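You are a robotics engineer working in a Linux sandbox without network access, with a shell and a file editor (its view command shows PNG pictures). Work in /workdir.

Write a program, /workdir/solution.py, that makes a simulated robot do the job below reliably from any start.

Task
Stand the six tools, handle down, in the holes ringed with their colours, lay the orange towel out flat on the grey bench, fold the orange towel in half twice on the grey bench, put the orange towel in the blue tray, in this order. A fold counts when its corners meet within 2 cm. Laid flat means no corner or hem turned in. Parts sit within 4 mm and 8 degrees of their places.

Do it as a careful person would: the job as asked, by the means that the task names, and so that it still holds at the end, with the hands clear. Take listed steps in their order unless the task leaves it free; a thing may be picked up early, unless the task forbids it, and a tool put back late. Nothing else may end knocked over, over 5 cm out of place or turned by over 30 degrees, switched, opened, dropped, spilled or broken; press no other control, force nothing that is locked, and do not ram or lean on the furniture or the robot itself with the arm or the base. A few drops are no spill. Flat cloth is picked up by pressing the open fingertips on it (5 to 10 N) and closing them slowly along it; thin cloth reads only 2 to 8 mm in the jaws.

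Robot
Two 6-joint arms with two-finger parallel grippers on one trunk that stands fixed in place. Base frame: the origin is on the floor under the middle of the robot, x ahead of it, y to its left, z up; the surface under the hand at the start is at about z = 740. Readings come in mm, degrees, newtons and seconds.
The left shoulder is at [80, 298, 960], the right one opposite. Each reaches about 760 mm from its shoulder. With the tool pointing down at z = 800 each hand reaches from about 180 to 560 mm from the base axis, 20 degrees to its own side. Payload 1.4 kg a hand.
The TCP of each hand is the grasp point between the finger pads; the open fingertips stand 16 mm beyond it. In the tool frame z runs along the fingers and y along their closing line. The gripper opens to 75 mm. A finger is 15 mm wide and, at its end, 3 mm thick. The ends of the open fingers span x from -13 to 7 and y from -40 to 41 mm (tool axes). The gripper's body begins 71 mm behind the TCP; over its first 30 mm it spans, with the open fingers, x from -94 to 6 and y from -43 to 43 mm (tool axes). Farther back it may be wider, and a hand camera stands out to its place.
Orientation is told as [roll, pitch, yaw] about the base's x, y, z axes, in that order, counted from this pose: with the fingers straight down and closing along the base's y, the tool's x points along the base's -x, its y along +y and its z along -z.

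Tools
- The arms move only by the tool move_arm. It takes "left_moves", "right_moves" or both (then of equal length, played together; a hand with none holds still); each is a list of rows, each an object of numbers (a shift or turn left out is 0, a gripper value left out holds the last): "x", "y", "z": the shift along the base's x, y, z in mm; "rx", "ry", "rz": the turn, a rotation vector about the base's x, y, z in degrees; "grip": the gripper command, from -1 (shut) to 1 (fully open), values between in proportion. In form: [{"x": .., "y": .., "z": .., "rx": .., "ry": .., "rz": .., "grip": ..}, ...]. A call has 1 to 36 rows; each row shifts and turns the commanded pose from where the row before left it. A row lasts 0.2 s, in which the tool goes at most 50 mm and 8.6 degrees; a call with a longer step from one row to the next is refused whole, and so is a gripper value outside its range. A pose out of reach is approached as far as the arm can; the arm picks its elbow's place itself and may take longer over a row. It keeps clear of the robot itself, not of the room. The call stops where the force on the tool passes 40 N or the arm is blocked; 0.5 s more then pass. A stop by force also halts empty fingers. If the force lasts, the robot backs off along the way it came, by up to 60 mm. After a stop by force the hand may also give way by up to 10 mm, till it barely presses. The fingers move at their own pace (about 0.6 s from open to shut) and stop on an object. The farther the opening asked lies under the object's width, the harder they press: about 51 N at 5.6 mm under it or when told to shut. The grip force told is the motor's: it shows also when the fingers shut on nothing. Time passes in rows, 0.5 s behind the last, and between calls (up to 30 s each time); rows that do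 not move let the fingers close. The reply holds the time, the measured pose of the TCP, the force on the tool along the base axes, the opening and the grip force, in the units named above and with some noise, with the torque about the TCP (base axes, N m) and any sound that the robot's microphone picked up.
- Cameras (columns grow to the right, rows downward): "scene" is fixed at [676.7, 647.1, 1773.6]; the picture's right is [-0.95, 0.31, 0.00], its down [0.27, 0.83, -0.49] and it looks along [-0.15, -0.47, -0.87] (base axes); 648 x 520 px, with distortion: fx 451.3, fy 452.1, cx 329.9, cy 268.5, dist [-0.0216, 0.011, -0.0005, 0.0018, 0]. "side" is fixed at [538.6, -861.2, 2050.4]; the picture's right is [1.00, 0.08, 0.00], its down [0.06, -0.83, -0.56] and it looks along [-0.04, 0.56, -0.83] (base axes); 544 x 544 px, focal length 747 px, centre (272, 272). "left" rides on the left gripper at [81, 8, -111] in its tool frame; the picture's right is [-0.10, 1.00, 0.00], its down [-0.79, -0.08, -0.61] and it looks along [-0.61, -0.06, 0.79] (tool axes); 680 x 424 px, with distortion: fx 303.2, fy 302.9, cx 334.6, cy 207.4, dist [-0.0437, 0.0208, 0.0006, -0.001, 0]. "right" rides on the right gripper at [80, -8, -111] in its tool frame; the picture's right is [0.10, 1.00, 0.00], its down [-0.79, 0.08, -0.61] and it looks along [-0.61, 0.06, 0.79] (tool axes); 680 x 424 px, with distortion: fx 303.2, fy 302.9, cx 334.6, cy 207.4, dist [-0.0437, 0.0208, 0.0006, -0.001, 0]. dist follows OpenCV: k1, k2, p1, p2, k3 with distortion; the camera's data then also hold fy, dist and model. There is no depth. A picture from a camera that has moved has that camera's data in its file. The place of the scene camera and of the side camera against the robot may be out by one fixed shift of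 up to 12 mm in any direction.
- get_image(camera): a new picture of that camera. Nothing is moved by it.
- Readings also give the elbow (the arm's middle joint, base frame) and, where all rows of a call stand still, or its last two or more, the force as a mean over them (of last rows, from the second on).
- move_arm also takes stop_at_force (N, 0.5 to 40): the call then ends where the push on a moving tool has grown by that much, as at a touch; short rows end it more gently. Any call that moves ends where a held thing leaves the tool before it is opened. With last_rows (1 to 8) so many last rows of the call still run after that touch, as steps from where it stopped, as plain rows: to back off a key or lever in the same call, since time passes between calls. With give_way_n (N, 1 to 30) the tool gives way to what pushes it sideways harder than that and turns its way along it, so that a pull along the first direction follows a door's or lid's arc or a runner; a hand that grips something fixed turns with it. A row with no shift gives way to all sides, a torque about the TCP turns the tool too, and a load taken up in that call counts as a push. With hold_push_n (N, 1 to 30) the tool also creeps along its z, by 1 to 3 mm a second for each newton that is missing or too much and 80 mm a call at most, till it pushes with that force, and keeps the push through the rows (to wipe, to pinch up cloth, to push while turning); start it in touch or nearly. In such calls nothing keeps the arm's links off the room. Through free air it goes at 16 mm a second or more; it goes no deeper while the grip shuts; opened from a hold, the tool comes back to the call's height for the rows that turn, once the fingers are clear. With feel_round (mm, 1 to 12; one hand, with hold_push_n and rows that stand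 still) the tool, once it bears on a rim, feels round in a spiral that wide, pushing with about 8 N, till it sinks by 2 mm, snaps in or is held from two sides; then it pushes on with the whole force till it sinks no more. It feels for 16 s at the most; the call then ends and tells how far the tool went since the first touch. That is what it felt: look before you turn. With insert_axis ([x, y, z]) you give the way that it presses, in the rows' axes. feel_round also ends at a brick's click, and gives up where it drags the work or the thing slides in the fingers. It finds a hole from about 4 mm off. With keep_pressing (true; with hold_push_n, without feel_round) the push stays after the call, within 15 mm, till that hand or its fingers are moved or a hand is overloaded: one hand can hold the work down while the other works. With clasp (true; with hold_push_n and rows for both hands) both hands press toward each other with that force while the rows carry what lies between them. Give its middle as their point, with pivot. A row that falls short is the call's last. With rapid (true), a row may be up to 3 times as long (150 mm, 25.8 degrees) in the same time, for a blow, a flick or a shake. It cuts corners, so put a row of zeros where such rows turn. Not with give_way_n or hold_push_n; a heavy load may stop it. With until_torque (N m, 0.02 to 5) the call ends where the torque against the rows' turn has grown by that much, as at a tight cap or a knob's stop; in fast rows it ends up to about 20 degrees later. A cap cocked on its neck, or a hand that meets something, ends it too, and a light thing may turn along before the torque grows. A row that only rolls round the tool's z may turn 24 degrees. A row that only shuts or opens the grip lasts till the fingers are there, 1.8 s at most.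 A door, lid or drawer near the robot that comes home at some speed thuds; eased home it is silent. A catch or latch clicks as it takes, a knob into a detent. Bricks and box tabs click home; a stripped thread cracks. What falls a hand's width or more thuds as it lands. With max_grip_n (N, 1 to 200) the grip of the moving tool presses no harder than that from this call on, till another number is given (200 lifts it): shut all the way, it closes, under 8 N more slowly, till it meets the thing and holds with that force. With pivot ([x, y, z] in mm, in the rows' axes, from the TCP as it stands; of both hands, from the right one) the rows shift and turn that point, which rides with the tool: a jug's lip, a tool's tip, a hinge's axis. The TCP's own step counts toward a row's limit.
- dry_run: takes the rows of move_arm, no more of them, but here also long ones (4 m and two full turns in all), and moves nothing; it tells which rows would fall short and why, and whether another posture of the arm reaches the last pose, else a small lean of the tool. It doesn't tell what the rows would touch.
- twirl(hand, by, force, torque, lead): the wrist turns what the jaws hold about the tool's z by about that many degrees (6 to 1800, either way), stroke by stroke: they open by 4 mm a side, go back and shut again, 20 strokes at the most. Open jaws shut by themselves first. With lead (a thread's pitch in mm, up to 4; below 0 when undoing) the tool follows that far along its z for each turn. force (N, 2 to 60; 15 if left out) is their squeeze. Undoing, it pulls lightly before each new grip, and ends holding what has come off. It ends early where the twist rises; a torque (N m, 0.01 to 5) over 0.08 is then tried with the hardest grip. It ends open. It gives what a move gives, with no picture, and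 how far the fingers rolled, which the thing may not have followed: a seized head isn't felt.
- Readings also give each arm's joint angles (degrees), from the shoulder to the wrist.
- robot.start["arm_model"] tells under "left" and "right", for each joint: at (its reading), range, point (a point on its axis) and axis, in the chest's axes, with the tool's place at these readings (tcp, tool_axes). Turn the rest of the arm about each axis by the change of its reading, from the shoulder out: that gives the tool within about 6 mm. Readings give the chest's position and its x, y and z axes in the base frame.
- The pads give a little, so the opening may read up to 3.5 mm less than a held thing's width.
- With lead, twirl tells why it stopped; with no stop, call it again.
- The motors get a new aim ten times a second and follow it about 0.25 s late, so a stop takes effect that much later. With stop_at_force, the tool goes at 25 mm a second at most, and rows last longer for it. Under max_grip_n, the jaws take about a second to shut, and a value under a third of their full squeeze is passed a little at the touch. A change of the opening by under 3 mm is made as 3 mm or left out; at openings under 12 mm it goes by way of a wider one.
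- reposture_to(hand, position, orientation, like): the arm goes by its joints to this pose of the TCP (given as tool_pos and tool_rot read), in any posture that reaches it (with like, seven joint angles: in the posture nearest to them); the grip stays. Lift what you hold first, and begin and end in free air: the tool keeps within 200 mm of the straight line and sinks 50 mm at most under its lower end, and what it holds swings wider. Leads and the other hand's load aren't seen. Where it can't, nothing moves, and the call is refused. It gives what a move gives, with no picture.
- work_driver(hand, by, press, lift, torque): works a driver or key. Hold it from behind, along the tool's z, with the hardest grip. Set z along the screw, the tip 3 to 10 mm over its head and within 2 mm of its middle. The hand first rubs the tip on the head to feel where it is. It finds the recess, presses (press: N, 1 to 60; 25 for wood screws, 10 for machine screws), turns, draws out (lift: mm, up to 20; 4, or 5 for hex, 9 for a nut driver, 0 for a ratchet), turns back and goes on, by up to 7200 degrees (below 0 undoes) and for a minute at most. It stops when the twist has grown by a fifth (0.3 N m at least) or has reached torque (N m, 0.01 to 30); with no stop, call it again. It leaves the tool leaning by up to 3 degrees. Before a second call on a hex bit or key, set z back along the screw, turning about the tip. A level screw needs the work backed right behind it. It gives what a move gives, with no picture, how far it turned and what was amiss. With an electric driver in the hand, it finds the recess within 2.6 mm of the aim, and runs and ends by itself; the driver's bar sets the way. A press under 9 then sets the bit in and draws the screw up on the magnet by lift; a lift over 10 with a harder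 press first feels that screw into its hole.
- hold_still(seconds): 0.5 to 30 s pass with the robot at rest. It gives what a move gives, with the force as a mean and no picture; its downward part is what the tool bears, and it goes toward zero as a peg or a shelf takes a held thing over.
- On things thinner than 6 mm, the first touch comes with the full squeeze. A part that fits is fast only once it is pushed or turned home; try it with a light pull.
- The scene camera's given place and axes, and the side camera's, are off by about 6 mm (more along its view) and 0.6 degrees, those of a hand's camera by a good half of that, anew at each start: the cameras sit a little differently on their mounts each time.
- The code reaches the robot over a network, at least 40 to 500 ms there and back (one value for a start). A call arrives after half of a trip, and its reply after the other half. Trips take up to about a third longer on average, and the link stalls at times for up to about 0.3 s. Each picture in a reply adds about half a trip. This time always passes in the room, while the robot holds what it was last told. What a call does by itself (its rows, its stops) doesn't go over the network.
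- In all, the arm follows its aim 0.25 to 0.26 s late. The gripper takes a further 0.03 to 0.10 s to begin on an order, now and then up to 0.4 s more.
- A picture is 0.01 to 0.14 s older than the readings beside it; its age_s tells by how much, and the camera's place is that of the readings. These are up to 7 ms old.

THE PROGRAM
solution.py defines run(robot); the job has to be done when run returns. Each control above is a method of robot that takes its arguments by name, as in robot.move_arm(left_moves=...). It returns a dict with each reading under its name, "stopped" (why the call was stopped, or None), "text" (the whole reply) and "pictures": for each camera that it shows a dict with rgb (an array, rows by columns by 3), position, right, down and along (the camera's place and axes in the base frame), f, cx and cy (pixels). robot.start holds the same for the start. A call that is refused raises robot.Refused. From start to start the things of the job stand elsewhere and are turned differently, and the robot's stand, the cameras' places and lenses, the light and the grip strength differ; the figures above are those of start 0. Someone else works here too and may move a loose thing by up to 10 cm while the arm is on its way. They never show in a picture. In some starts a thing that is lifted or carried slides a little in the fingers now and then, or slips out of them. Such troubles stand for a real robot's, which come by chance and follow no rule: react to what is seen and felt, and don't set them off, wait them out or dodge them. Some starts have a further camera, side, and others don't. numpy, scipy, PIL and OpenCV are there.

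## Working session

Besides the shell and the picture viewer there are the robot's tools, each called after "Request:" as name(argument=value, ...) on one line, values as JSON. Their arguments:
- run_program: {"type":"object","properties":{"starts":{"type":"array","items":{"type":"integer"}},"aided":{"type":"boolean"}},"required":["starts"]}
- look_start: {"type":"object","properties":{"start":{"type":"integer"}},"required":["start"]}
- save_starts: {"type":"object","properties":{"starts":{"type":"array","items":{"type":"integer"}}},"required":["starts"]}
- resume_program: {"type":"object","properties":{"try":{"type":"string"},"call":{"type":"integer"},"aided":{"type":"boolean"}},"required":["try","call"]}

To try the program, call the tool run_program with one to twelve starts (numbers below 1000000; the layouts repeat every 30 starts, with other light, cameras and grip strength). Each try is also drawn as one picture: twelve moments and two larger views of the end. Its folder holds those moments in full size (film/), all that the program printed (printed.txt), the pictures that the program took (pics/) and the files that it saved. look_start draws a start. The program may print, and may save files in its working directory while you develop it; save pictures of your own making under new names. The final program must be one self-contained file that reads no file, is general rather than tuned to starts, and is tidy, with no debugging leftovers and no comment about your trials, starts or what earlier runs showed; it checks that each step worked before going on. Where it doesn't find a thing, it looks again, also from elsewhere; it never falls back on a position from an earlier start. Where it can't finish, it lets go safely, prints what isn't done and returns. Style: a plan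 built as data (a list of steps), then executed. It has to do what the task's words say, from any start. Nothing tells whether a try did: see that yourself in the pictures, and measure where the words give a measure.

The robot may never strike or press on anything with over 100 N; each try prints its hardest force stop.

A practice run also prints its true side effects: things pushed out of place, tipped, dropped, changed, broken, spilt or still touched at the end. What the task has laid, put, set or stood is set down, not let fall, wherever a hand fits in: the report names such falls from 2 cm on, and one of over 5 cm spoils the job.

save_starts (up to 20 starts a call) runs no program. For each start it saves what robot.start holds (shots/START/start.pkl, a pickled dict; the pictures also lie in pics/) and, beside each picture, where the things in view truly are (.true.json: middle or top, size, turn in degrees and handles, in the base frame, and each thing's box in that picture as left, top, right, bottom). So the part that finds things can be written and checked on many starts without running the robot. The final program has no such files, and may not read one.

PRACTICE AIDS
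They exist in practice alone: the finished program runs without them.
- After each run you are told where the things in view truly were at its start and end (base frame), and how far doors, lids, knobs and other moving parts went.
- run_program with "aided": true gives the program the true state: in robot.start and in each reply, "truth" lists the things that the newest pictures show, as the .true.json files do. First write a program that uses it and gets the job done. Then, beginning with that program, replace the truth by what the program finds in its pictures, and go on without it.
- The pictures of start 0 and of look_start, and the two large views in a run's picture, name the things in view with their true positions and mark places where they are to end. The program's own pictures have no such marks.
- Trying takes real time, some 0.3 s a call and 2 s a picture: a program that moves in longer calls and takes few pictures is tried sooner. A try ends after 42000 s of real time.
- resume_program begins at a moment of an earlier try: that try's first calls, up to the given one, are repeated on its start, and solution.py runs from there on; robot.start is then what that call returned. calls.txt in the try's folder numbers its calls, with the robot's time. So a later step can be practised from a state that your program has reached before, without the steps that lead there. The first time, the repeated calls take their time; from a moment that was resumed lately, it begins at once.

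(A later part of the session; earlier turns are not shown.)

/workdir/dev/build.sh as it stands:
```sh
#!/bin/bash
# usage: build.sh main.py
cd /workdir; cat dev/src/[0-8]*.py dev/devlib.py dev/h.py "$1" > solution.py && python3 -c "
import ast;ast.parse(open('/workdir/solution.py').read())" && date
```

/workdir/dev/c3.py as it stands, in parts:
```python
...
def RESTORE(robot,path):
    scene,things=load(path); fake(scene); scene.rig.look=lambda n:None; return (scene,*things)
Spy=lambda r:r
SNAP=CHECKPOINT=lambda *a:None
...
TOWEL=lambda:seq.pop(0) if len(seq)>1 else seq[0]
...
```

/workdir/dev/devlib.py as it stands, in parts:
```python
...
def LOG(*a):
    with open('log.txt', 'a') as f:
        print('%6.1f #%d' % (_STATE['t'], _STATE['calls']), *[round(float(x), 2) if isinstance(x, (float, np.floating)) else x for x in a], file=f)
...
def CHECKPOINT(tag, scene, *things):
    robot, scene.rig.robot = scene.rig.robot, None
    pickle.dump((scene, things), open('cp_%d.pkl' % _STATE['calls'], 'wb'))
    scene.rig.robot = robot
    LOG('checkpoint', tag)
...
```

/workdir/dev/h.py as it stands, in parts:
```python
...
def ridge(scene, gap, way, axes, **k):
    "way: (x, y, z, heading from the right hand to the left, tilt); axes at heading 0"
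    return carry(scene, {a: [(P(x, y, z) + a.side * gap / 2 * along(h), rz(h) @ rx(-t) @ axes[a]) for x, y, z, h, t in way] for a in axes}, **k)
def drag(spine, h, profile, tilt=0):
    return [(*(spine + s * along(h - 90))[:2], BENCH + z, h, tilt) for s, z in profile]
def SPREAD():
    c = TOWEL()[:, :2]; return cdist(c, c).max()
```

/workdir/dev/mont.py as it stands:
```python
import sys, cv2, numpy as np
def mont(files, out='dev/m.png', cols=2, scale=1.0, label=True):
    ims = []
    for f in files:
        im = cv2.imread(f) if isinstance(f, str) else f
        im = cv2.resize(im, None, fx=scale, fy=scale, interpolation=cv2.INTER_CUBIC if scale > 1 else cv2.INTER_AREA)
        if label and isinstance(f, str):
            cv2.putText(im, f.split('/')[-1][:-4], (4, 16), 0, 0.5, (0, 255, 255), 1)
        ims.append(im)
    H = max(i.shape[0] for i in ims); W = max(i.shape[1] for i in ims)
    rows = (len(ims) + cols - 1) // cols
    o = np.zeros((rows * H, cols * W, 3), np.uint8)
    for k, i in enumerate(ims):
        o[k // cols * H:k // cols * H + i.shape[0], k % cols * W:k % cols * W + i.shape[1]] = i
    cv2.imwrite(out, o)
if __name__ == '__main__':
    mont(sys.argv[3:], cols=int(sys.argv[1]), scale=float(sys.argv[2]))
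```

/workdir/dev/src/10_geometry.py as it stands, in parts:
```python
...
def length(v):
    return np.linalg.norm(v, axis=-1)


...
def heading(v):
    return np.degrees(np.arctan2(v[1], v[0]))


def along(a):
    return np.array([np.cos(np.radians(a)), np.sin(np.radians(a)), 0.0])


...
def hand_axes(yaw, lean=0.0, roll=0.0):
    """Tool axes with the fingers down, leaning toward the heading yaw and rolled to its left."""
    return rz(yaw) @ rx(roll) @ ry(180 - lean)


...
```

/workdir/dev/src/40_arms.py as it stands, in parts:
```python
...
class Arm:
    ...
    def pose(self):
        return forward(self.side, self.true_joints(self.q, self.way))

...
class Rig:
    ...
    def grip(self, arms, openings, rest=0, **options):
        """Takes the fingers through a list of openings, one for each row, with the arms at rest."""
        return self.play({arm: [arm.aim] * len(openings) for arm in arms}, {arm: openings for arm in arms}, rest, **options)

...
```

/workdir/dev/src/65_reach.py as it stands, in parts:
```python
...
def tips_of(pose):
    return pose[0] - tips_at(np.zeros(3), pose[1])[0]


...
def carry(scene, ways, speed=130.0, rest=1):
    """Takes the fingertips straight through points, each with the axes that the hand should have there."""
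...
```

```bash
cd /workdir/dev; cat src/50_survey.py src/65_reach.py src/70_cloth.py
```

```text
# ---------------------------------------------------------------- what stands on the bench

PLATFORM = (0, 0, 828), (168, 435, 35)  # middle and half size of the slab that the arms stand on
TRAY_HALF, TRAY_WALL, TRAY_TOP, TRAY_FLOOR = np.array([150.0, 120.0]), 6.0, 30.0, 4.0


def box_gap(points, centre, half):
    outside = abs(points - centre) - half
    return length(np.maximum(outside, 0)) + np.minimum(outside.max(-1), 0)


def tool_gap(points, handle):
    end, axis = handle
    s = np.clip((points - end) @ axis, 0, TOOL_LENGTH)
    return length(points - end - np.outer(s, axis)) - np.where(s > HANDLE_LENGTH + 15, HEAD_RADIUS, HANDLE_RADIUS)


def level_pose(xy, yaw):
    return at_height(xy, BENCH), rz(yaw)


class Fixture:
    """A rigid thing with a frame of its own, which pictures of its edges keep up to date."""
    middle = np.zeros(3)

    def __init__(self, pose):
        self.pose = pose

    @property
    def yaw(self):
        return heading(self.pose[1][:, 0])

    def to_base(self, points):
        return self.pose[0] + np.asarray(points, float) @ self.pose[1].T

    def to_local(self, points):
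        return (np.asarray(points, float) - self.pose[0]) @ self.pose[1]

    def placed(self, pose):
        return chain(self.pose, pose)

    def anchor(self, view, guesses=()):
        """The thing's frame as the view shows it, or None; it is sought where it was and at the guessed frames."""
        trials = [(self.pose, 3.0, 0.5, (6, 4, 3, 2)), (self.pose, 4.0, 0.5, (16, 10, 6, 4, 3, 2))]
        trials += [(guess, 12.0, 1.5, (12, 8, 5, 3, 2)) for guess in guesses]
        best = (None, None, 0, 0.0)
        for frame, shift, twist, reaches in trials:
            fit = fit_camera(view, chain(undo(frame), view.pose), np.repeat([shift, twist], 3), self.edges, reaches)
            best = max(best, fit, key=lambda f: f[2])
            if best[3] > 0.85:
                break
        pose, _, agree, share = best
        frame = chain(view.pose, undo(pose)) if agree >= 22 and share > 0.5 else None
        LOG('   anchor', type(self).__name__, view.name, agree, share, frame and frame[0] + frame[1] @ self.middle - self.to_base(self.middle))
        if frame and agree >= 50:
            R = rz(heading(frame[1][:, 0]))
            self.pose = frame[0] + (frame[1] - R) @ self.middle, R
        return frame


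class Board(Fixture):
    """The board: which tool belongs in which notch, and where the tools lie that do not stand yet."""

    def __init__(self, pose, notches):
        super().__init__(pose)
        self.notches = notches
        self.lying = {colour: self.in_notch(colour) for colour in COLOURS}

    def in_notch(self, colour):
        return np.array([NOTCH_X[self.notches[colour]], HANDLE_END_Y, NOTCH_Z]), np.array([0.0, -1.0, 0.0])

    def edges(self, eye):
        return board_edges(eye, self.lying)

    def gap(self, points, but=None):
        points = self.to_local(points)
        return np.min([box_gap(points, (0, 0, 0), (*BOARD_HALF, BOARD_TOP))] + [box_gap(points, (-40, y, 0), (130, 4, RAIL_TOP)) for y in RAIL_Y]
                      + [tool_gap(points, handle) for colour, handle in self.lying.items() if colour != but], axis=0)


class Stand(Fixture):
    """The stand, in the frame that the board has while the stand is at its place on it."""
    middle = np.array([STAND_X, 0.0, STAND_TOP])

    def __init__(self, pose, rings):
        super().__init__(pose)
        self.rings, self.filled = rings, set()

    def hole(self, colour):
        return hole_place(self.rings[colour])

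    def in_hole(self, colour):
        return self.hole(colour) - HOLE_DEPTH * UP, UP

    def edges(self, eye):
        return stand_edges(eye, self.rings)

    def gap(self, points):
        points = self.to_local(points)
        return np.min([box_gap(points, (STAND_X, 0, 0), (*STAND_HALF, STAND_TOP))] + [tool_gap(points, self.in_hole(c)) for c in self.filled], axis=0)


class Tray(Fixture):
    """The tray, in a frame on the bench under its middle, x along its length."""

    def gap(self, points):
        points = self.to_local(points)
        wall = abs(box_gap(points[:, :2], 0, TRAY_HALF - TRAY_WALL / 2)) - TRAY_WALL / 2
        return np.maximum(wall, points[:, 2] - TRAY_TOP)


class Scene:
    """The robot and all that is known about the bench."""

    def __init__(self, robot):
        self.rig = Rig(robot)
        self.board = self.stand = self.tray = None

    def gap(self, points, but=None):
        """How far each point is from the rigid things on the bench."""
        return np.min([self.board.gap(points, but)] + [thing.gap(points) for thing in (self.stand, self.tray) if thing and thing is not but], axis=0)

    def clearance(self, points, but=None):
        """The least distance of these points from the bench and the rigid things on it."""
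        return min(points[:, 2].min() - BENCH, self.gap(points, but).min())

    def room(self, arm, pose, opening, other=None, but=None):
        """The least distance of an arm from the things, the robot and the other arm; the fingertips may touch the bench."""
        centres, radii = body_of(arm.side, pose, opening)
        gaps = np.minimum(self.gap(centres, but), box_gap(centres, *PLATFORM))
        behind_tips = (centres - pose[0]) @ pose[1][:, 2] < -20
        room = min((gaps - radii).min(), centres[behind_tips, 2].min() - BENCH)
        if other is not None:
            others, sizes = body_of(-arm.side, other, 45)
            room = min(room, (cdist(centres, others) - radii[:, None] - sizes).min() - 6)
        return room


# ---------------------------------------------------------------- finding the board and calibrating on it

def viewing_pose(arm, target, distance, yaw, roll=0.0):
    """A hand pose that shows the target in the free upper half of the picture, as nearly from above as the arm allows."""
    for lean in range(0, 70, 4):
        R = hand_axes(yaw, lean, roll)
        pose = target - distance * R @ unit([-0.43, 0, 0.9]) - R @ arm.mount()[0], R
        if arm.slack(pose) > 6 and pose[0][0] > 200 and pose[0][2] > BENCH + 120:
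            return pose
    return None


def sight_board(view, board, stand):
    """The camera's pose against the untouched board from this picture alone, with its information matrix, or None."""
    marks = {c: np.array([end + s * axis for s in np.linspace(8, HANDLE_LENGTH - 8, 8)] + [stand.hole(c) + 10 * along(a) for a in range(0, 360, 60)])
             for c, (end, axis) in board.lying.items() if c != 'black'}
    pose = align_colours(view, chain(undo(board.pose), view.pose), marks)
    for spread, reaches in (((10.0, 1.5), (8, 5, 3) if view.name in SIDES else (4, 3)), ((30.0, 4.0), (3, 2))):
        pose, information, agree, share = fit_camera(view, pose, np.repeat(spread, 3), lambda eye: np.hstack([board.edges(eye), stand.edges(eye)]), reaches)
    LOG('  sight', view.name, agree, share)
    return (pose, information) if agree > 70 and share > 0.7 else None


def calibrate(rig, place, sightings, fingertips):
    """Fits the board's place, the arms' errors and the fixed cameras to all sightings of the board at once."""
    names = list(rig.arms) + list(rig.fixed)
    spreads = [ARM_ERROR_SPREAD if name in rig.arms else np.repeat([6.0, 0.5], 3) for name in names]
    cuts = np.cumsum([3] + [len(s) for s in spreads])[:-1]
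    floor = np.diag(np.repeat([0.7, 0.15], 3) ** 2)
    weights = [np.linalg.cholesky(np.linalg.inv(3 * np.linalg.inv(information) + floor)).T for _, _, information in sightings]

    def misfit(x):
        place, *errors = np.split(x, cuts)
        errors, trial = dict(zip(names, errors)), undo(level_pose(place, place[2]))
        out = [x[3:] / np.concatenate(spreads)]
        for (view, seen, _), weight in zip(sightings, weights):
            e = errors[view.name]
            if view.name in rig.arms:
                arm = rig.arms[view.name]
                pose = chain(trial, arm.camera(forward(arm.side, arm.true_joints(*view.joints, e)), e))
            else:
                pose = chain(trial, nudged(view.pose, e))
            out.append(weight @ np.append(pose[0] - seen[0], turn_of(pose[1] @ seen[1].T)))
        for view, tips in fingertips:
            out.append((view.project(FINGERTIPS, rig.arms[view.name].mount(errors[view.name])) - tips).ravel() / 0.8)
        return np.concatenate(out)

    solved = least_squares(misfit, np.append(place, np.zeros(sum(map(len, spreads)))), loss='soft_l1', f_scale=2.0, max_nfev=25)
    misses = length(solved.fun[len(solved.x) - 3:][:6 * len(sightings)].reshape(-1, 6))
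    if misses.max() > 8 and len(sightings) > 6:
        return calibrate(rig, place, [s for s, miss in zip(sightings, misses) if miss < misses.max()], fingertips)
    place, *errors = np.split(solved.x, cuts)
    return level_pose(place, place[2]), dict(zip(names, errors)), solved.fun


def rest_pose(arm):
    """Raised at its own side, out of the cameras' and the other arm's way."""
    return np.array([260.0, 400.0 * arm.side, 1020.0]), hand_axes(25 * arm.side, 20)


def look_at(rig, arm, target, distance, swerve=0.0):
    """A picture of the target from above by this hand, or None if it is out of the arm's range."""
    pose = viewing_pose(arm, target, distance, heading(target - arm_base(arm.side)) + swerve)
    if pose is None:
        return None
    rig.move({arm: [raised(arm.pose, max(pose[0][2] - arm.pose[0][2], 0)), (at_height(pose[0], max(pose[0][2], BENCH + 215)), pose[1])]}, straight=False, rest=4)
    return rig.look(arm.name)


def withdraw(rig):
    """Raises both hands and takes them to their rest."""
    rig.move({arm: [raised(arm.pose, max(BENCH + 215 - arm.pose[0][2], 0))] for arm in rig.arms.values()}, rest=0)
    rig.move({arm: [rest_pose(arm)] for arm in rig.arms.values()}, straight=False, rest=3)


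# Looks at the board by each hand: the place along it, the distance, the hand's heading and its roll.
SURVEY_SHOTS = {'left': ((-20, 330, 0, 0), (20, 260, -45, 10), (60, 250, 30, -12), (-60, 260, 85, 0), (10, 250, 70, -25), (0, 280, 110, 15)),
                'right': ((-20, 430, 55, 0), (30, 380, 25, 20), (0, 380, 95, -10), (-30, 420, 75, 15), (0, 400, 45, -15), (20, 330, 65, 5))}


def locate_board(rig):
    """The rough frame of the board, from the fixed cameras and, if need be, from several places of the left hand."""
    views = [rig.look(name) for name in list(rig.fixed) + ['left']]
    for xy in ((430, 280), (430, 80), (560, 400), None):
        place, yaw, score = max((search_board(view) for view in views), key=lambda found: found[2])
        if score > 0.45 or xy is None and score > 0.3:
            return level_pose(place, yaw), views
        views += [view for view in [xy and look_at(rig, rig.left, at_height(xy, BENCH), 400)] if view]
    raise Failure('the tool board is not in view')


def survey(scene):
    """Finds the board, reads its colours, looks at it from several sides with each hand, and calibrates."""
    rig = scene.rig
    rig.move({arm: [rest_pose(arm)] for arm in rig.arms.values()}, straight=False, openings=dict.fromkeys(rig.arms.values(), FULL_OPENING), rest=3)
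    for attempt in range(3):
        frame, views = locate_board(rig)
        for arm in (rig.right, rig.left):
            for x, distance, yaw, roll in SURVEY_SHOTS[arm.name]:
                pose = viewing_pose(arm, frame[0] + frame[1] @ [x, 0, NOTCH_Z], distance - 25 * attempt, yaw + 7 * attempt, roll)
                if pose is not None:
                    rig.move({arm: [pose]}, straight=False, rest=4)
                    views.append(rig.look(arm.name))
            if arm is rig.right:
                rig.move({arm: [rest_pose(arm)]}, straight=False)
        if learn_from(scene, views) or attempt == 2 and scene.board:
            return
        withdraw(rig)
    raise Failure('the tool board cannot be made out')


def learn_from(scene, views):
    """Reads the colours' order and calibrates; tells whether each hand saw the board often enough."""
    rig = scene.rig
    found = [(view, *search_board(view)) for view in views if view.name == 'left']
    place = np.median([(*xy, yaw) for _, xy, yaw, _ in found], axis=0)
    amounts = sum(score * (length(xy - place[:2]) < 25) * read_colours(view, xy, yaw) for view, xy, yaw, score in found)
    board, stand = Board(level_pose(place, place[2]), assign_colours(amounts[:, :6])), Stand(None, assign_colours(amounts[:, 6:]))
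    sightings = [(view, *seen) for view in views for seen in [sight_board(view, board, stand)] if seen]
    counts = [sum(view.name == name for view, _, _ in sightings) for name in SIDES]
    if counts[0] < 2:
        return False
    fingertips = []
    for arm in rig.arms.values():
        own = [view for view in views if view.name == arm.name]
        tips = find_fingertips(own) if len(own) > 3 else None
        if tips is not None and length(tips - own[0].project(FINGERTIPS, arm.given_mount)).max() < 30:
            fingertips.append((own[0], tips))
    board.pose, errors, fun = calibrate(rig, place, sightings, fingertips)
    stand.pose, scene.board, scene.stand = board.pose, board, stand
    for name, error in errors.items():
        if name in rig.arms:
            rig.arms[name].errors = error
        else:
            rig.fixed[name] = nudged(rig.fixed[name], error)
    LOG('survey', len(views), ''.join(v.name[0] for v, _, _ in sightings), len(fingertips), board.pose[0], board.yaw, 'cost', (fun ** 2).sum(), len(fun), errors)
    return min(counts) >= 3


# ---------------------------------------------------------------- choosing poses and ways that are clear

ROOM_WANTED, SLACK_WANTED = 9.0, 7.0


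def tips_at(point, R):
    """The pose in which the ends of the fingers are at this point, with their lowest corner at its height."""
    return point - 16 * R[:, 2] + 7 * abs(R[2, 0]) * UP, R


def tips_of(pose):
    return pose[0] - tips_at(np.zeros(3), pose[1])[0]


def yaw_of(R):
    """The heading that the hand has once it is set upright."""
    return wrap(heading((swing_onto(R[:, 2], -UP) @ R)[:, 1]) - 90)


def cheapest(scene, arm, options, opening, other, lifts=(0,), but=None):
    """The cost and pose of the best of the options (cost, pose); want of reach or room, at each of the lifts, adds to the cost."""
    best = (np.inf, None)
    for cost, pose in sorted(options, key=lambda option: option[0]):
        if cost >= best[0]:
            break
        cost += 10 * max(SLACK_WANTED - min(arm.slack(raised(pose, lift)) for lift in lifts), 0) ** 1.5
        if cost < best[0]:
            cost += 6 * max(ROOM_WANTED - min(scene.room(arm, raised(pose, lift), opening, other, but) for lift in lifts), 0) ** 1.5
            best = min(best, (cost, pose), key=lambda b: b[0])
    return best


def free_pose(scene, arm, point, R, opening, other=None, last=None):
    """The pose with the fingertips at the point that is turned least from R, and from the last one, yet in reach and clear."""
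    out, options = heading(point - arm_base(arm.side)), []
    for lean in range(-16, 90, 8):
        for roll in (0, -15, 15, -30, 30):
            tilt = turn(roll * along(out)) @ turn(-lean * along(out + 90))
            for swerve in range(-90, 91, 15):
                axes = tilt @ rz(swerve) @ R
                change = 0 if last is None else np.degrees(np.arccos(np.clip((np.trace(axes @ last.T) - 1) / 2, -1, 1)))
                options.append((abs(swerve) + 0.5 * abs(lean) + 0.8 * abs(roll) + 0.3 * change, tips_at(point, axes)))
    cost, pose = cheapest(scene, arm, options, opening, other)
    if cost > 400:
        raise Failure('the %s hand has no room or reach there' % arm.name)
    return pose


def travel(scene, goals, openings=None, rest=3):
    """Takes hands to their goals by a way that is high and wide enough to be clear."""
    rig = scene.rig
    widths = {arm: max(arm.width, (openings or {}).get(arm, 0)) for arm in goals}
    best = (-np.inf, None)
    for height, apart in ((70, 0), (70, 50), (130, 0), (130, 60), (200, 0), (200, 100), (270, 0), (270, 140)):
        paths = {}
        for arm, goal in goals.items():
            other = rig.other(arm)
            paths[arm] = []
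            for pose, beside in ((arm.pose, other.pose), (goal, goals.get(other, other.pose))):
                tips = tips_of(pose)
                away = apart * along(heading(tips - tips_of(beside))) * (length(tips - tips_of(beside)) < 350)
                paths[arm].append(free_pose(scene, arm, at_height(tips + away, max(tips[2], BENCH + height)), pose[1], widths[arm]))
            paths[arm].append(goal)
        poses = {arm: [forward(arm.side, arm.true_joints(q)) for q in track] for arm, track in rig.tracks(paths, 160, straight=False).items()}
        rooms = [min(scene.room(arm, poses[arm][k], widths[arm], poses[rig.other(arm)][k] if len(goals) > 1 else rig.other(arm).pose) for arm in goals)
                 for k in range(len(next(iter(poses.values()))))]
        spare = min(rooms) - min(rooms[0], rooms[-1], 2 * ROOM_WANTED)
        best = max(best, (spare, paths), key=lambda b: b[0])
        if spare > -3:
            break
    LOG('   travel', height, apart, best[0], min(rooms))
    rig.move(best[1], straight=False, openings=openings, rest=rest)


def carry(scene, ways, speed=130.0, rest=1):
    """Takes the fingertips straight through points, each with the axes that the hand should have there."""
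    rig = scene.rig
    last = {arm: arm.pose for arm in rig.arms.values()}
    ways = {arm: [(tips_of(arm.pose), arm.pose[1])] + way for arm, way in ways.items()}
    paths = {arm: [] for arm in ways}
    for k in range(1, len(next(iter(ways.values())))):
        steps = 1 + int(max(max(length(way[k][0] - way[k - 1][0]) / 110, length(turn_of(way[k][1] @ way[k - 1][1].T)) / 40) for way in ways.values()))
        for share in np.arange(1, steps + 1) / steps:
            before = dict(last)
            for checked in (False, True) if len(ways) > 1 else (True,):
                for arm, way in ways.items():
                    other = last[rig.other(arm)] if checked else None
                    last[arm] = free_pose(scene, arm, *pose_between(way[k - 1], way[k], share), arm.width, other, before[arm][1])
            for arm in ways:
                paths[arm].append(last[arm])
    LOG('   carry', {arm.name[0]: ' '.join('%d/%d/%d/%d' % (yaw_of(p[1]), np.degrees(np.arccos(-p[1][2, 2])), arm.slack(p), scene.room(arm, p, arm.width, paths[rig.other(arm)][k] if len(paths) > 1 else None)) for k, p in enumerate(path)) for arm, path in paths.items()})
    return rig.move(paths, speed, rest=rest)


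# ---------------------------------------------------------------- handling cloth

PINCH_OPENING, PINCH_FORCE = 66.0, 4.0


def pinch_pose(scene, arm, point, closing, other, later=None):
    """The cost and pose for a pinch at a point, closing as nearly along this heading as reach and room allow.

    later is a turn that the hand is to make afterwards, and where."""
    options = []
    for yaw in closing + np.arange(-180, 180, 10):
        cost = abs(wrap(yaw + 90 - closing, 180))
        if later:
            swing = heading(point - arm_base(arm.side))
            cost += 0.6 * max(abs(swing + wrap(yaw - swing) + later[0] - heading(later[1] - arm_base(arm.side))) - 100, 0)
        options += [(cost + 0.4 * abs(lean), tips_at(point, hand_axes(yaw, lean))) for lean in (0, 8, 16, 22, 28, 33, 38, -8, -16)]
    return cheapest(scene, arm, options, PINCH_OPENING, other, (0, 60))


def pinch(rig, grips, opening=PINCH_OPENING):
    """Presses the open fingertips on the cloth and closes them slowly along it.

    grips gives each arm's pose in touch with the bench, and how far the hand is to shift while it closes."""
    poses = {arm: pose for arm, (pose, _) in grips.items()}
    rig.move({arm: [raised(pose, 22)] for arm, pose in poses.items()}, openings=dict.fromkeys(grips, opening), rest=2)
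    rig.settle({arm: raised(pose, 22) for arm, pose in poses.items()}, 2.5, weights=(1, 1, 0.3), tries=2)
    rig.move({arm: [raised(pose, 3)] for arm, pose in poses.items()}, speed=45, rest=1)
    for _ in range(3):
        widths = np.append(np.linspace(min(max(arm.width for arm in grips), opening), 13, 9), 0)
        aims = {}
        for arm, ((p, R), shift) in grips.items():
            track = [arm.joints_for((p + UP + shift * (1 - w / opening), R)) for w in np.append(widths[0], widths)]
            aims[arm] = [a + arm.lean_for(q, -(PINCH_FORCE + 0.3 * (k % 2)) * UP) for k, (a, q) in enumerate(zip(arm.aims(track), track))]
        if rig.play(aims, dict.fromkeys(grips, [None, None, *widths[1:]]), rest=3):
            break
    LOG('  shut', *[x for arm, (pose, shift) in grips.items() for x in (arm.pose[0] - pose[0] - shift, arm.force, arm.width)])
```

```bash
cd /workdir/dev; cat h.py devlib.py t4.py t2.py last.sh c3.py
```

```text
def off(scene, arms, opening=35, by=(0, 0, 70)):
    scene.rig.grip(arms, [opening], rest=1)
    carry(scene, {a: [(tips_of(a.pose) + by, a.pose[1])] for a in arms}, rest=2)
def ridge(scene, gap, way, axes, **k):
    "way: (x, y, z, heading from the right hand to the left, tilt); axes at heading 0"
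    return carry(scene, {a: [(P(x, y, z) + a.side * gap / 2 * along(h), rz(h) @ rx(-t) @ axes[a]) for x, y, z, h, t in way] for a in axes}, **k)
def drag(spine, h, profile, tilt=0):
    return [(*(spine + s * along(h - 90))[:2], BENCH + z, h, tilt) for s, z in profile]
def SPREAD():
    c = TOWEL()[:, :2]; return cdist(c, c).max()


# ======== development helpers (not part of the final program)
import copy, os, pickle, time, traceback
np.set_printoptions(precision=1, suppress=True, linewidth=220)
_STATE = dict(t=0.0, calls=0, truth={}, n=0)
def LOG(*a):
    with open('log.txt', 'a') as f:
        print('%6.1f #%d' % (_STATE['t'], _STATE['calls']), *[round(float(x), 2) if isinstance(x, (float, np.floating)) else x for x in a], file=f)
def SAVE(name, image):
    _STATE['n'] += 1
    cv2.imwrite('d%03d_%s.png' % (_STATE['n'], name), np.ascontiguousarray(image[..., ::-1]) if image.ndim == 3 else image)
def DUMP(name, thing):
    _STATE['n'] += 1
    pickle.dump(thing, open('d%03d_%s.pkl' % (_STATE['n'], name), 'wb'))
def TRUTH(name):
    return _STATE['truth'].get(name)
def ALIAS():
    import sys, types
    m = types.ModuleType('<run_path>'); m.__dict__.update(globals()); sys.modules['<run_path>'] = m
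def _slim(self):
    d = dict(self.__dict__); d.pop('lab', None); d['free'] = d['free'].astype(np.uint8); return d
def _fat(self, d):
    self.__dict__.update(d); self.free = self.free.astype(np.float32); self.lab = cv2.cvtColor(self.rgb.astype(np.float32) / 255, cv2.COLOR_RGB2Lab)
View.__getstate__, View.__setstate__ = _slim, _fat
class Spy:
    def __init__(self, robot):
        ALIAS()
        self._r = robot; self.start = robot.start; self.Refused = robot.Refused
        self._see(robot.start)
    def _see(self, r):
        _STATE['t'] = r.get('t', _STATE['t'])
        for o in r.get('truth', []):
            if 'top' in o: _STATE.setdefault('places', {})[o['name']] = o
            if 'centre' in o: _STATE['truth'][o['name']] = o
        odd = {k: v for k, v in r.items() if not any(s in k for s in ('tool_', 'ft_force', 'torque', 'gripper_', 'joint angles', 'elbow', 'chest', 'truth', 'pictures', 'text', 'arm_model', 'joints allow', 'mean force', 'taken', 'stops so far', 'stopped in')) and k != 't' and v}
        if odd: LOG('  REPLY', odd)
    def __getattr__(self, name):
        def call(**k):
            r = getattr(self._r, name)(**k)
            _STATE['calls'] += 1
            self._see(r)
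            return r
        return call
def CHECKPOINT(tag, scene, *things):
    robot, scene.rig.robot = scene.rig.robot, None
    pickle.dump((scene, things), open('cp_%d.pkl' % _STATE['calls'], 'wb'))
    scene.rig.robot = robot
    LOG('checkpoint', tag)
def RESTORE(robot, path):
    scene, things = pickle.load(open(path, 'rb'))
    scene.rig.robot = robot
    if getattr(scene, 'tray', None) is None:
        scene.tray = None
    _STATE['calls'] = int(path.split('_')[-1][:-4])
    return (scene, *things)
def TOWEL():
    o = TRUTH('orange towel')
    return np.array(o['own_corners'])
def SNAP(rig, tag, names=None):
    views = [rig.look(n) for n in (names or rig.fixed)]
    DUMP(tag, views)
    o = TRUTH('orange towel') or {}
    LOG('SNAP', _STATE['n'], tag, np.array(o.get('own_corners', [])).astype(int).tolist(), o.get('lies_open'), o.get('top_z'), {k: v for k, v in o.items() if k not in ('name', 'centre', 'corners', 'own_corners', 'lies_open', 'top_z', 'box')})
    return views
def TRUE_TRAY(scene):
    o = TRUTH('blue tray') or _STATE['places']['blue tray']
    scene.tray = Tray(level_pose(o.get('centre', o.get('top')), wrap(o['yaw'] + 90, 180)))
def P(*a): return np.array(a, float)
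def two(rig, a, b, Ra, Rb):
    return {rig.left: (np.array(a, float), Ra), rig.right: (np.array(b, float), Rb)}
def go(rig, *steps, **k):
    LOG('   slack', [[round(a.slack(p)) for a, p in poses.items()] for poses in steps])
    rig.move({a: [poses[a] for poses in steps] for a in steps[0]}, **k)
def run(robot):
    global PINCH_FORCE
    robot = Spy(robot)
    scene, = RESTORE(robot, '/workdir/runs/033_start6/cp_115.pkl'); rig = scene.rig; L, R = rig.left, rig.right
    rig.look('scene'); c = TOWEL()
    PINCH_FORCE = 10; opening = 74
    u = unit((c[1] + c[2] - c[0] - c[3]) * [1, 1, 0]); y = heading(u) + 90; gap = 160
    m = at_height(c.mean(0) - (12 + gap / 2) * along(y), BENCH)
    axes = {L: hand_axes(180, 8), R: hand_axes(0, 32)}
    grips = {k: (tips_at(m + k.side * gap / 2 * along(y), rz(y) @ axes[k]), np.zeros(3)) for k in axes}
    LOG([(k.slack(p), scene.room(k, p, 70, grips[rig.other(k)][0])) for k, (p, _) in grips.items()])
    travel(scene, {a: raised(p, 50) for a, (p, _) in grips.items()}, openings={L: opening, R: opening})
    pinch(rig, grips, opening)
    SNAP(rig, 'shut', ['left', 'right'])
    LOG([(tips_of(a.pose), a.width, a.force) for a in axes])
    gap = length(tips_of(L.pose) - tips_of(R.pose)) + 3
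    h = y; spine = P(350, -40, 0)
    ridge(scene, gap, [(m[0], m[1], 910, y, 0)], axes, speed=130, rest=3)
    SNAP(rig, 'hang', ['left'])
    LOG([(tips_of(a.pose), a.width, a.force) for a in axes])
    ridge(scene, gap, drag(spine, h, [(260, 160)], 25), axes, speed=150, rest=2)
    ridge(scene, gap, drag(spine, h, [(125, 105), (65, 72), (22, 32), (0, 14)], 25), axes, speed=130, rest=2)
    SNAP(rig, 'down', ['left'])
    LOG(SPREAD(), [(tips_of(a.pose), a.width) for a in axes])

def run(robot):
    robot = Spy(robot)
    scene = Scene(robot); rig = scene.rig
    survey(scene)
    CHECKPOINT('surveyed', scene)
    for colour in ('green', 'purple', 'yellow', 'black', 'blue', 'red'):
        LOG(colour)
        try:
            stand_tool(scene, colour)
        except Failure as e:
            LOG('FAILED', colour, e)
            CHECKPOINT('failed', scene)
            return
    withdraw(rig)
    rig.grip([rig.left], [75], rest=3)
    CHECKPOINT('tools', scene)
    DUMP('top', [rig.look(n) for n in rig.fixed])
#!/bin/bash
cd /workdir; r=$(ls -d runs/* | tail -1); date; echo $r; grep -v "carry\|travel" $r/log.txt | cut -c1-${3:-300}; python3 dev/show.py ${1:-2} ${2:-1} $r/d*.pkl
exec(open('/workdir/dev/env.py').read())
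import re
src=open('/workdir/dev/'+sys.argv[1]).read()
path=re.search(r"RESTORE\(robot, '(.*?)'",src).group(1)
def RESTORE(robot,path):
    scene,things=load(path); fake(scene); scene.rig.look=lambda n:None; return (scene,*things)
Spy=lambda r:r
SNAP=CHECKPOINT=lambda *a:None
seq=[np.array(x,float) for x in eval(sys.argv[2])]
TOWEL=lambda:seq.pop(0) if len(seq)>1 else seq[0]
exec(open('/workdir/dev/h.py').read()); exec(src); t=time.time(); run(None); print(time.time()-t)
```

```bash
cd /workdir; grep -v "carry\|travel" runs/034_start6/log.txt | cut -c1-300; ls runs/034_start6; python3 dev/show.py 2 0.8 runs/034_start6/d*.pkl; cat dev/show.py dev/env.py; tail -30 runs/034_start6/solution.py 2>/dev/null
```

```text
 205.5 #116 [(np.float64(28.22714458005307), np.float64(25.636988521501998)), (np.float64(52.26627887870201), np.float64(25.636988521502))]
 218.4 #121   shut [15.7 -4.1  9.6] [ 5.  -0.9  9.4] 8.0 [14.7 -0.1  0.9] [4.7 1.  5.5] 7.6
 218.4 #123 SNAP 1 shut [[266, 78, 743], [503, 43, 746], [506, 47, 748], [271, 82, 751]] 0.43 775.0 {}
 218.4 #123 [(array([497.8,  21.5, 749.9]), 8.0, array([ 5. , -0.9,  9.4])), (array([ 478.5, -126.8,  741.7]), 7.6, array([4.7, 1. , 5.5]))]
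 218.4 #123 checkpoint shut
 222.0 #125 SNAP 2 pulled [[348, 68, 743], [578, 35, 769], [581, 39, 771], [356, 72, 750]] 0.42 804.0 {}
 226.7 #128 SNAP 3 down [[337, 65, 743], [418, 61, 768], [418, 65, 772], [345, 70, 750]] 0.26 784.0 {}
 226.7 #128 81.1 [(array([409.8,  38. , 768.2]), 6.9), (array([ 390.4, -110.2,  767.4]), 6.9)]
 226.7 #128 checkpoint down
 228.8 #131 SNAP 4 open [[337, 65, 743], [428, 56, 767], [424, 65, 777], [345, 70, 750]] 0.27 788.0 {}
 231.0 #134 SNAP 5 off [[333, 64, 743], [433, 58, 770], [398, 70, 779], [341, 70, 750]] 0.27 803.0 {}
 231.0 #134 100.18
 231.0 #134 checkpoint off
calls.txt
cp_123.pkl
cp_128.pkl
cp_134.pkl
d001_shut.pkl
d002_pulled.pkl
d003_down.pkl
d004_open.pkl
d005_off.pkl
film
film.png
log.txt
pics
printed.txt
solution.py
exec(open('/workdir/dev/env.py').read())
# usage: show.py cols scale pkl...   shows the views inside the dumps, hand views turned upright
def views_in(o):
    if isinstance(o, View) or type(o).__name__=='View': return [o]
    if isinstance(o,(list,tuple)): return [v for x in o for v in views_in(x)]
    return []
ims=[]
for f in sys.argv[3:]:
    for v in views_in(load(f)):
        im=v.rgb[...,::-1].copy()
        ims.append(cv2.rotate(im,cv2.ROTATE_180) if v.name in SIDES else im)
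mont(ims,'/workdir/dev/m.png',int(sys.argv[1]),float(sys.argv[2]))
import glob, sys
sys.path.insert(0, '/workdir/dev')
for _f in sorted(glob.glob('/workdir/dev/src/[0-8]*.py')) + ['/workdir/dev/devlib.py']:
    exec(compile(open(_f).read(), _f, 'exec'))
ALIAS()
from mont import mont
def LOG(*a): print(*[round(float(x), 2) if isinstance(x, (float, np.floating)) else x for x in a])
def SAVE(name, image): pass
def DUMP(name, thing): pass
def load(f): return pickle.load(open(f, 'rb'))
import json
def picture_of(f):
    p = json.load(open(f[:-4] + '.json')); p['rgb'] = cv2.imread(f)[..., ::-1].copy(); return p
class Replay:
    "gives the pictures of a run in their order"
    def __init__(self, run):
        self.start = load('/workdir/shots/%s/start.pkl' % run.split('start')[1])
        self.files = [f for f in sorted(glob.glob('/workdir/runs/%s/pics/*.png' % run)) if not os.path.basename(f).startswith('000')]
    def get_image(self, camera):
        f = self.files.pop(0); assert camera in os.path.basename(f), (f, camera)
        return {'pictures': {camera: picture_of(f)}}
def survey_views(run, n=14):
    r = Replay(run); rig = Rig(r); views = []
    while len(views) < n:
        name = os.path.basename(r.files[0])[:-4].split('_')[-1]
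        if name == 'right' and len(views) > 4 and views[-1].name == 'left': break
        views.append(rig.look(name))
    return rig, views
class Fake:
    "a robot that goes exactly where it is told"
    Refused = Exception
    def __init__(self, scene): self.scene = scene
def fake(scene):
    rig = scene.rig
    def play(aims, grips=None, rest=0, **k):
        for a in aims:
            a.aim = aims[a][-1]; a.q = a.aim.copy()
            if grips and a in grips: a.width = max(grips[a][-1], 4)
        return True
    rig.play = play
    for a in rig.arms.values(): a.aims = lambda track: track
    global PINCH_FORCE
    robot = Spy(robot)
    scene, = RESTORE(robot, '/workdir/runs/033_start6/cp_115.pkl'); rig = scene.rig; L, R = rig.left, rig.right
    rig.look('scene'); c = TOWEL()
    PINCH_FORCE = 8; opening = 58
    u = unit((c[1] + c[2] - c[0] - c[3]) * [1, 1, 0]); y = heading(u) + 90; gap = 158
    m = at_height((c[1] + c[2]) / 2 - 99 * along(y), BENCH) - (opening / 2 + 6) * u
    axes = {L: hand_axes(180, 20), R: hand_axes(0, 22)}
    shift = -(opening / 2 - 4) * u
    grips = {k: (tips_at(m + k.side * gap / 2 * along(y), rz(y) @ axes[k]), shift) for k in axes}
    LOG([(k.slack(p), scene.room(k, p, 70, grips[rig.other(k)][0])) for k, (p, _) in grips.items()])
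    travel(scene, {a: raised(p, 50) for a, (p, _) in grips.items()}, openings={L: opening, R: opening})
    pinch(rig, grips, opening)
    SNAP(rig, 'shut', ['left', 'right'])
    LOG([(tips_of(a.pose), a.width, a.force) for a in axes])
    CHECKPOINT('shut', scene)
    m = m + shift
    ridge(scene, gap, drag(m, y, [(10, 25)], 0) + drag(m, y, [(110, 25)], 30) + drag(m, y, [(100, 45)], 30), axes, speed=110, rest=2)
    SNAP(rig, 'pulled', ['left'])
    c = TOWEL(); end = at_height((c[0] + c[3]) / 2 - 99 * along(y), BENCH)
    ridge(scene, gap, drag(end, y, [(205, 70), (150, 85)], 30) + drag(end, y, [(95, 60), (58, 26)], 45), axes, speed=100, rest=3)
    SNAP(rig, 'down', ['left', 'right'])
    LOG(SPREAD(), [(tips_of(a.pose), a.width) for a in axes])
    CHECKPOINT('down', scene)
    rig.grip([L, R], [15, 25, 35], rest=2)
    SNAP(rig, 'open', ['left', 'right'])
    carry(scene, {a: [(tips_of(a.pose) + [-40, 0, 45], a.pose[1])] for a in axes}, rest=4)
    SNAP(rig, 'off', ['left', 'right'])
    LOG(SPREAD())
    CHECKPOINT('off', scene)
```

View /workdir/dev/m.png

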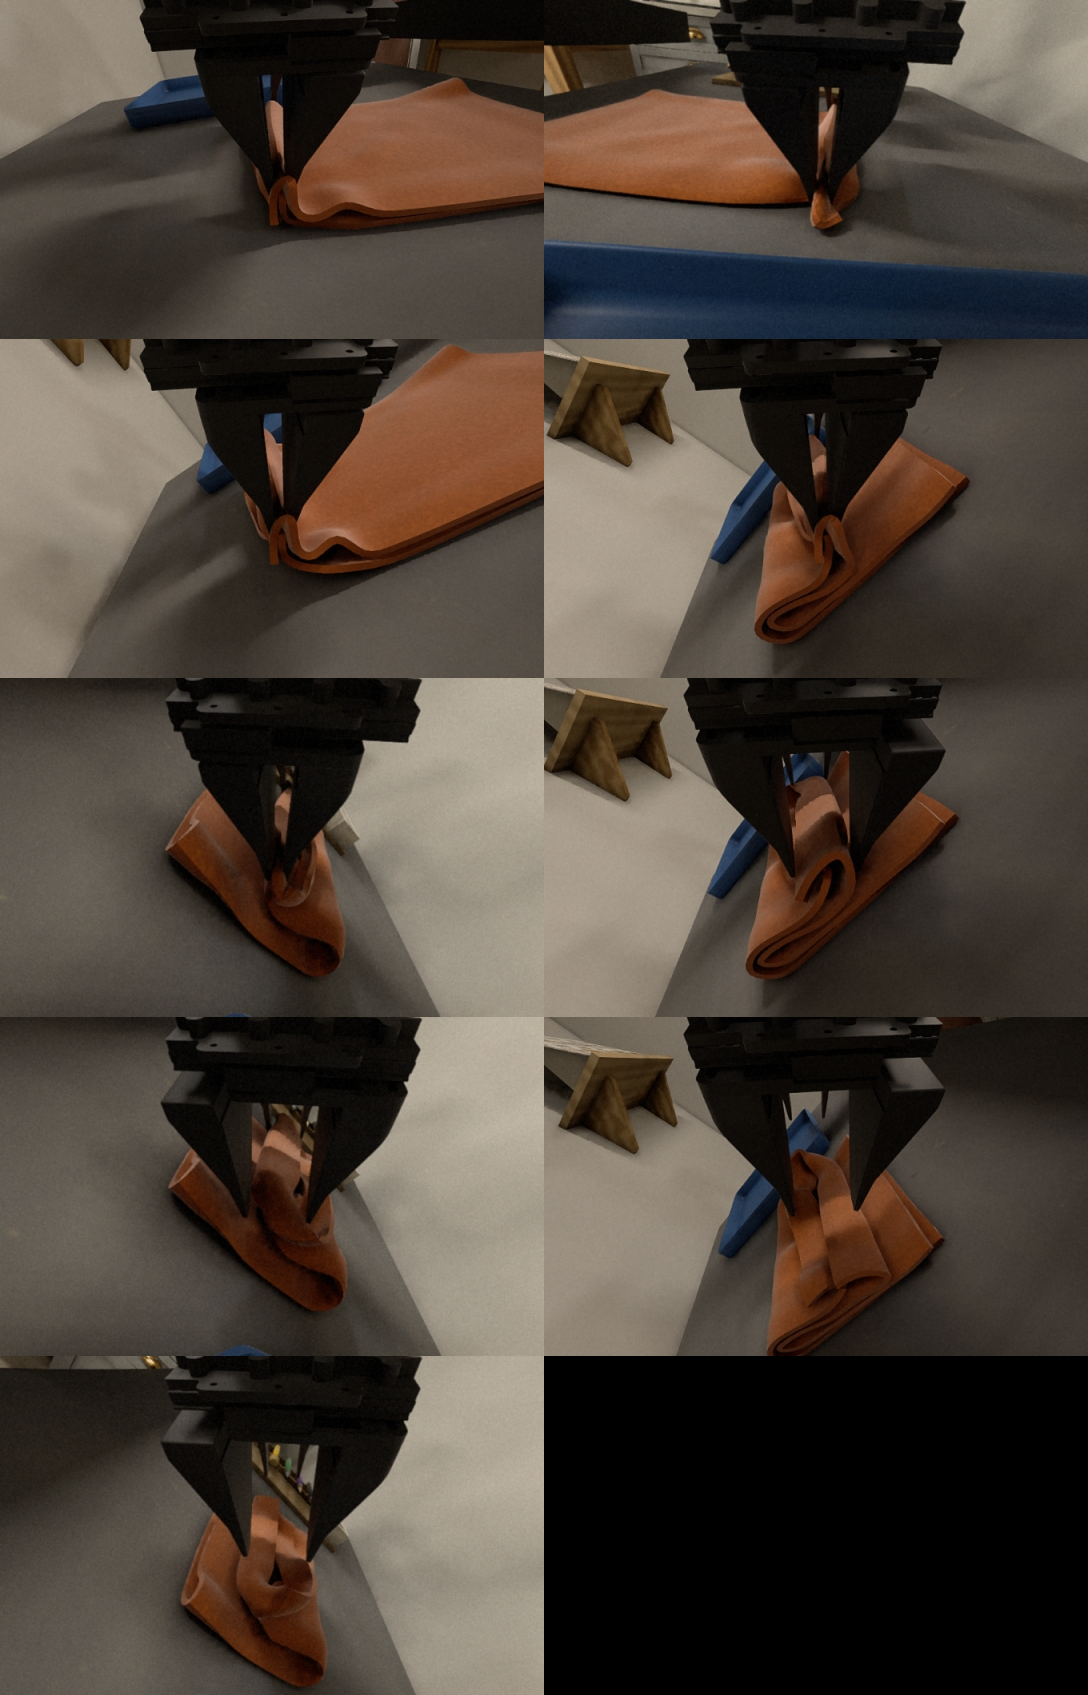

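```bash
cd /workdir/dev; cat > t4.py <<'E'
def run(robot):
    robot = Spy(robot)
    scene, = RESTORE(robot, '/workdir/runs/034_start6/cp_123.pkl'); rig = scene.rig; L, R = rig.left, rig.right
    y = heading(tips_of(L.pose) - tips_of(R.pose)); gap = length(tips_of(L.pose) - tips_of(R.pose)) + 4
    m = (tips_of(L.pose) + tips_of(R.pose)) / 2
    axes = {L: hand_axes(180, 20), R: hand_axes(0, 22)}
    ridge(scene, gap, drag(m, y, [(-20, 100), (-60, 220), (-30, 295), (70, 295)]), axes, speed=150, rest=4)
    SNAP(rig, 'hang', ['left'])
    ridge(scene, gap, drag(m, y, [(-10, 245), (-90, 180), (-165, 115)]), axes, speed=110, rest=2)
    SNAP(rig, 'lower', ['left', 'right'])
    CHECKPOINT('lower', scene)
    c = TOWEL(); u = along(y - 90); s = ((c[0] + c[3]) / 2 - m) @ u
    LOG('end at', s)
    ridge(scene, gap, drag(m, y, [(s - 125, 110), (s - 80, 80), (s - 52, 40), (s - 45, 20)]), axes, speed=90, rest=2)
    SNAP(rig, 'down', ['left', 'right'])
    LOG(SPREAD(), [(tips_of(a.pose), a.width) for a in axes])
    CHECKPOINT('down', scene)
    rig.grip([L, R], [20, 35, 50, 65], rest=2)
    SNAP(rig, 'open', ['left'])
    carry(scene, {a: [(tips_of(a.pose) + [20, 0, 55], a.pose[1])] for a in axes}, rest=4)
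    SNAP(rig, 'off', ['left', 'right'])
    LOG(SPREAD())
    CHECKPOINT('off', scene)
E
python3 c3.py t4.py "[[[500,40,743],[503,43,746],[506,47,748],[500,42,751]]]" 2>&1 | cut -c1-250; ./build.sh t4.py
```

```text
   carry {'l': '-97/20/23/21 -97/20/15/21 -98/24/21/28 -100/30/11/41 -102/43/15/58', 'r': '82/22/40/21 82/22/30/21 82/22/19/28 83/27/9/41 86/38/27/59'}
   carry {'l': '-100/30/22/40 -97/20/20/21 -97/20/43/21', 'r': '83/26/20/40 82/22/31/21 82/22/48/21'}
end at -0.34
   carry {'l': '-97/20/40/21 -97/20/39/21 -97/20/42/21 -97/20/43/21', 'r': '82/22/49/21 82/22/51/21 82/22/56/21 82/22/57/21'}
9.22 [(array([454.5,  31.3, 760. ]), 8.0), (array([ 433.9, -124.3,  760. ]), 7.6)]
   carry {'l': '-97/19/30/24', 'r': '82/22/45/24'}
9.22
1.3443372249603271cat: t4.py: No such file or directory
```

Request:
resume_program(try="runs/034_start6", call=123, aided=true)

```text
start 6: the program crashed; ended at 219 s after 0 calls; force stops 0; side effects: class towel is still touched; picture: runs/036_start6/film.png
truly, at the start (base frame, mm): tool stand middle [601.0, 297.0, 772.0], turned -96.0 degrees; red mop brush middle [318.0, 330.0, 770.0], turned -6.0 degrees; blue ball stylus middle [361.0, 327.0, 770.0], turned -6.0 degrees; yellow sponge stick middle [403.0, 322.0, 770.0], turned -6.0 degrees; green rubber shaper middle [447.0, 320.0, 770.0], turned -6.0 degrees; purple liner brush middle [489.0, 312.0, 770.0], turned -6.0 degrees; black hole punch middle [532.0, 307.0, 770.0], turned -6.0 degrees; orange towel middle [459.0, 23.0, 762.0], its own corners [[385.0, 69.0, 743.0], [453.0, -39.0, 745.0], [578.0, -75.0, 747.0], [444.0, 84.0, 764.0]], 30% lying open; grey bench top [480.0, 15.0, 740.0], turned -90.0 degrees; blue tray top [511.0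, -317.0, 744.0], turned -91.0 degrees; tool board middle [466.0, 312.0, 754.0], turned -96.0 degrees
truly, at the end (base frame, mm): tool stand middle [601.0, 297.0, 772.0], turned -96.0 degrees; red mop brush middle [318.0, 330.0, 770.0], turned -6.0 degrees; blue ball stylus middle [361.0, 327.0, 770.0], turned -6.0 degrees; yellow sponge stick middle [403.0, 322.0, 770.0], turned -6.0 degrees; green rubber shaper middle [447.0, 320.0, 770.0], turned -6.0 degrees; purple liner brush middle [489.0, 312.0, 770.0], turned -6.0 degrees; black hole punch middle [532.0, 307.0, 770.0], turned -6.0 degrees; orange towel middle [396.0, -33.0, 747.0], its own corners [[266.0, 78.0, 743.0], [503.0, 43.0, 746.0], [506.0, 47.0, 748.0], [271.0, 82.0, 751.0]], 43% lying open; grey bench top [480.0, 15.0, 740.0], turned -90.0 degrees; blue tray top [511.0, -317.0, 744.0], turned -91.0 degrees; blue tray middle [511.0, -317.0, 755.0], turned -91.0 degrees; tool board middle [466.0, 312.0, 754.0], turned -96.0 degrees
Traceback (most recent call last):
KeyError: 'run'
```

```bash
cd /workdir; dev/last.sh 2 0.8
```

```text
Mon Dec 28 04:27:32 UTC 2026
runs/036_start6grep: runs/036_start6/log.txt: No such file or directory
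Traceback (most recent call last):
  File "/workdir/dev/show.py", line 9, in <module>
    for v in views_in(load(f)):
                      ~~~~^^^
  File "<string>", line 10, in load
FileNotFoundError: [Errno 2] No such file or directory: 'runs/036_start6/d*.pkl'
```

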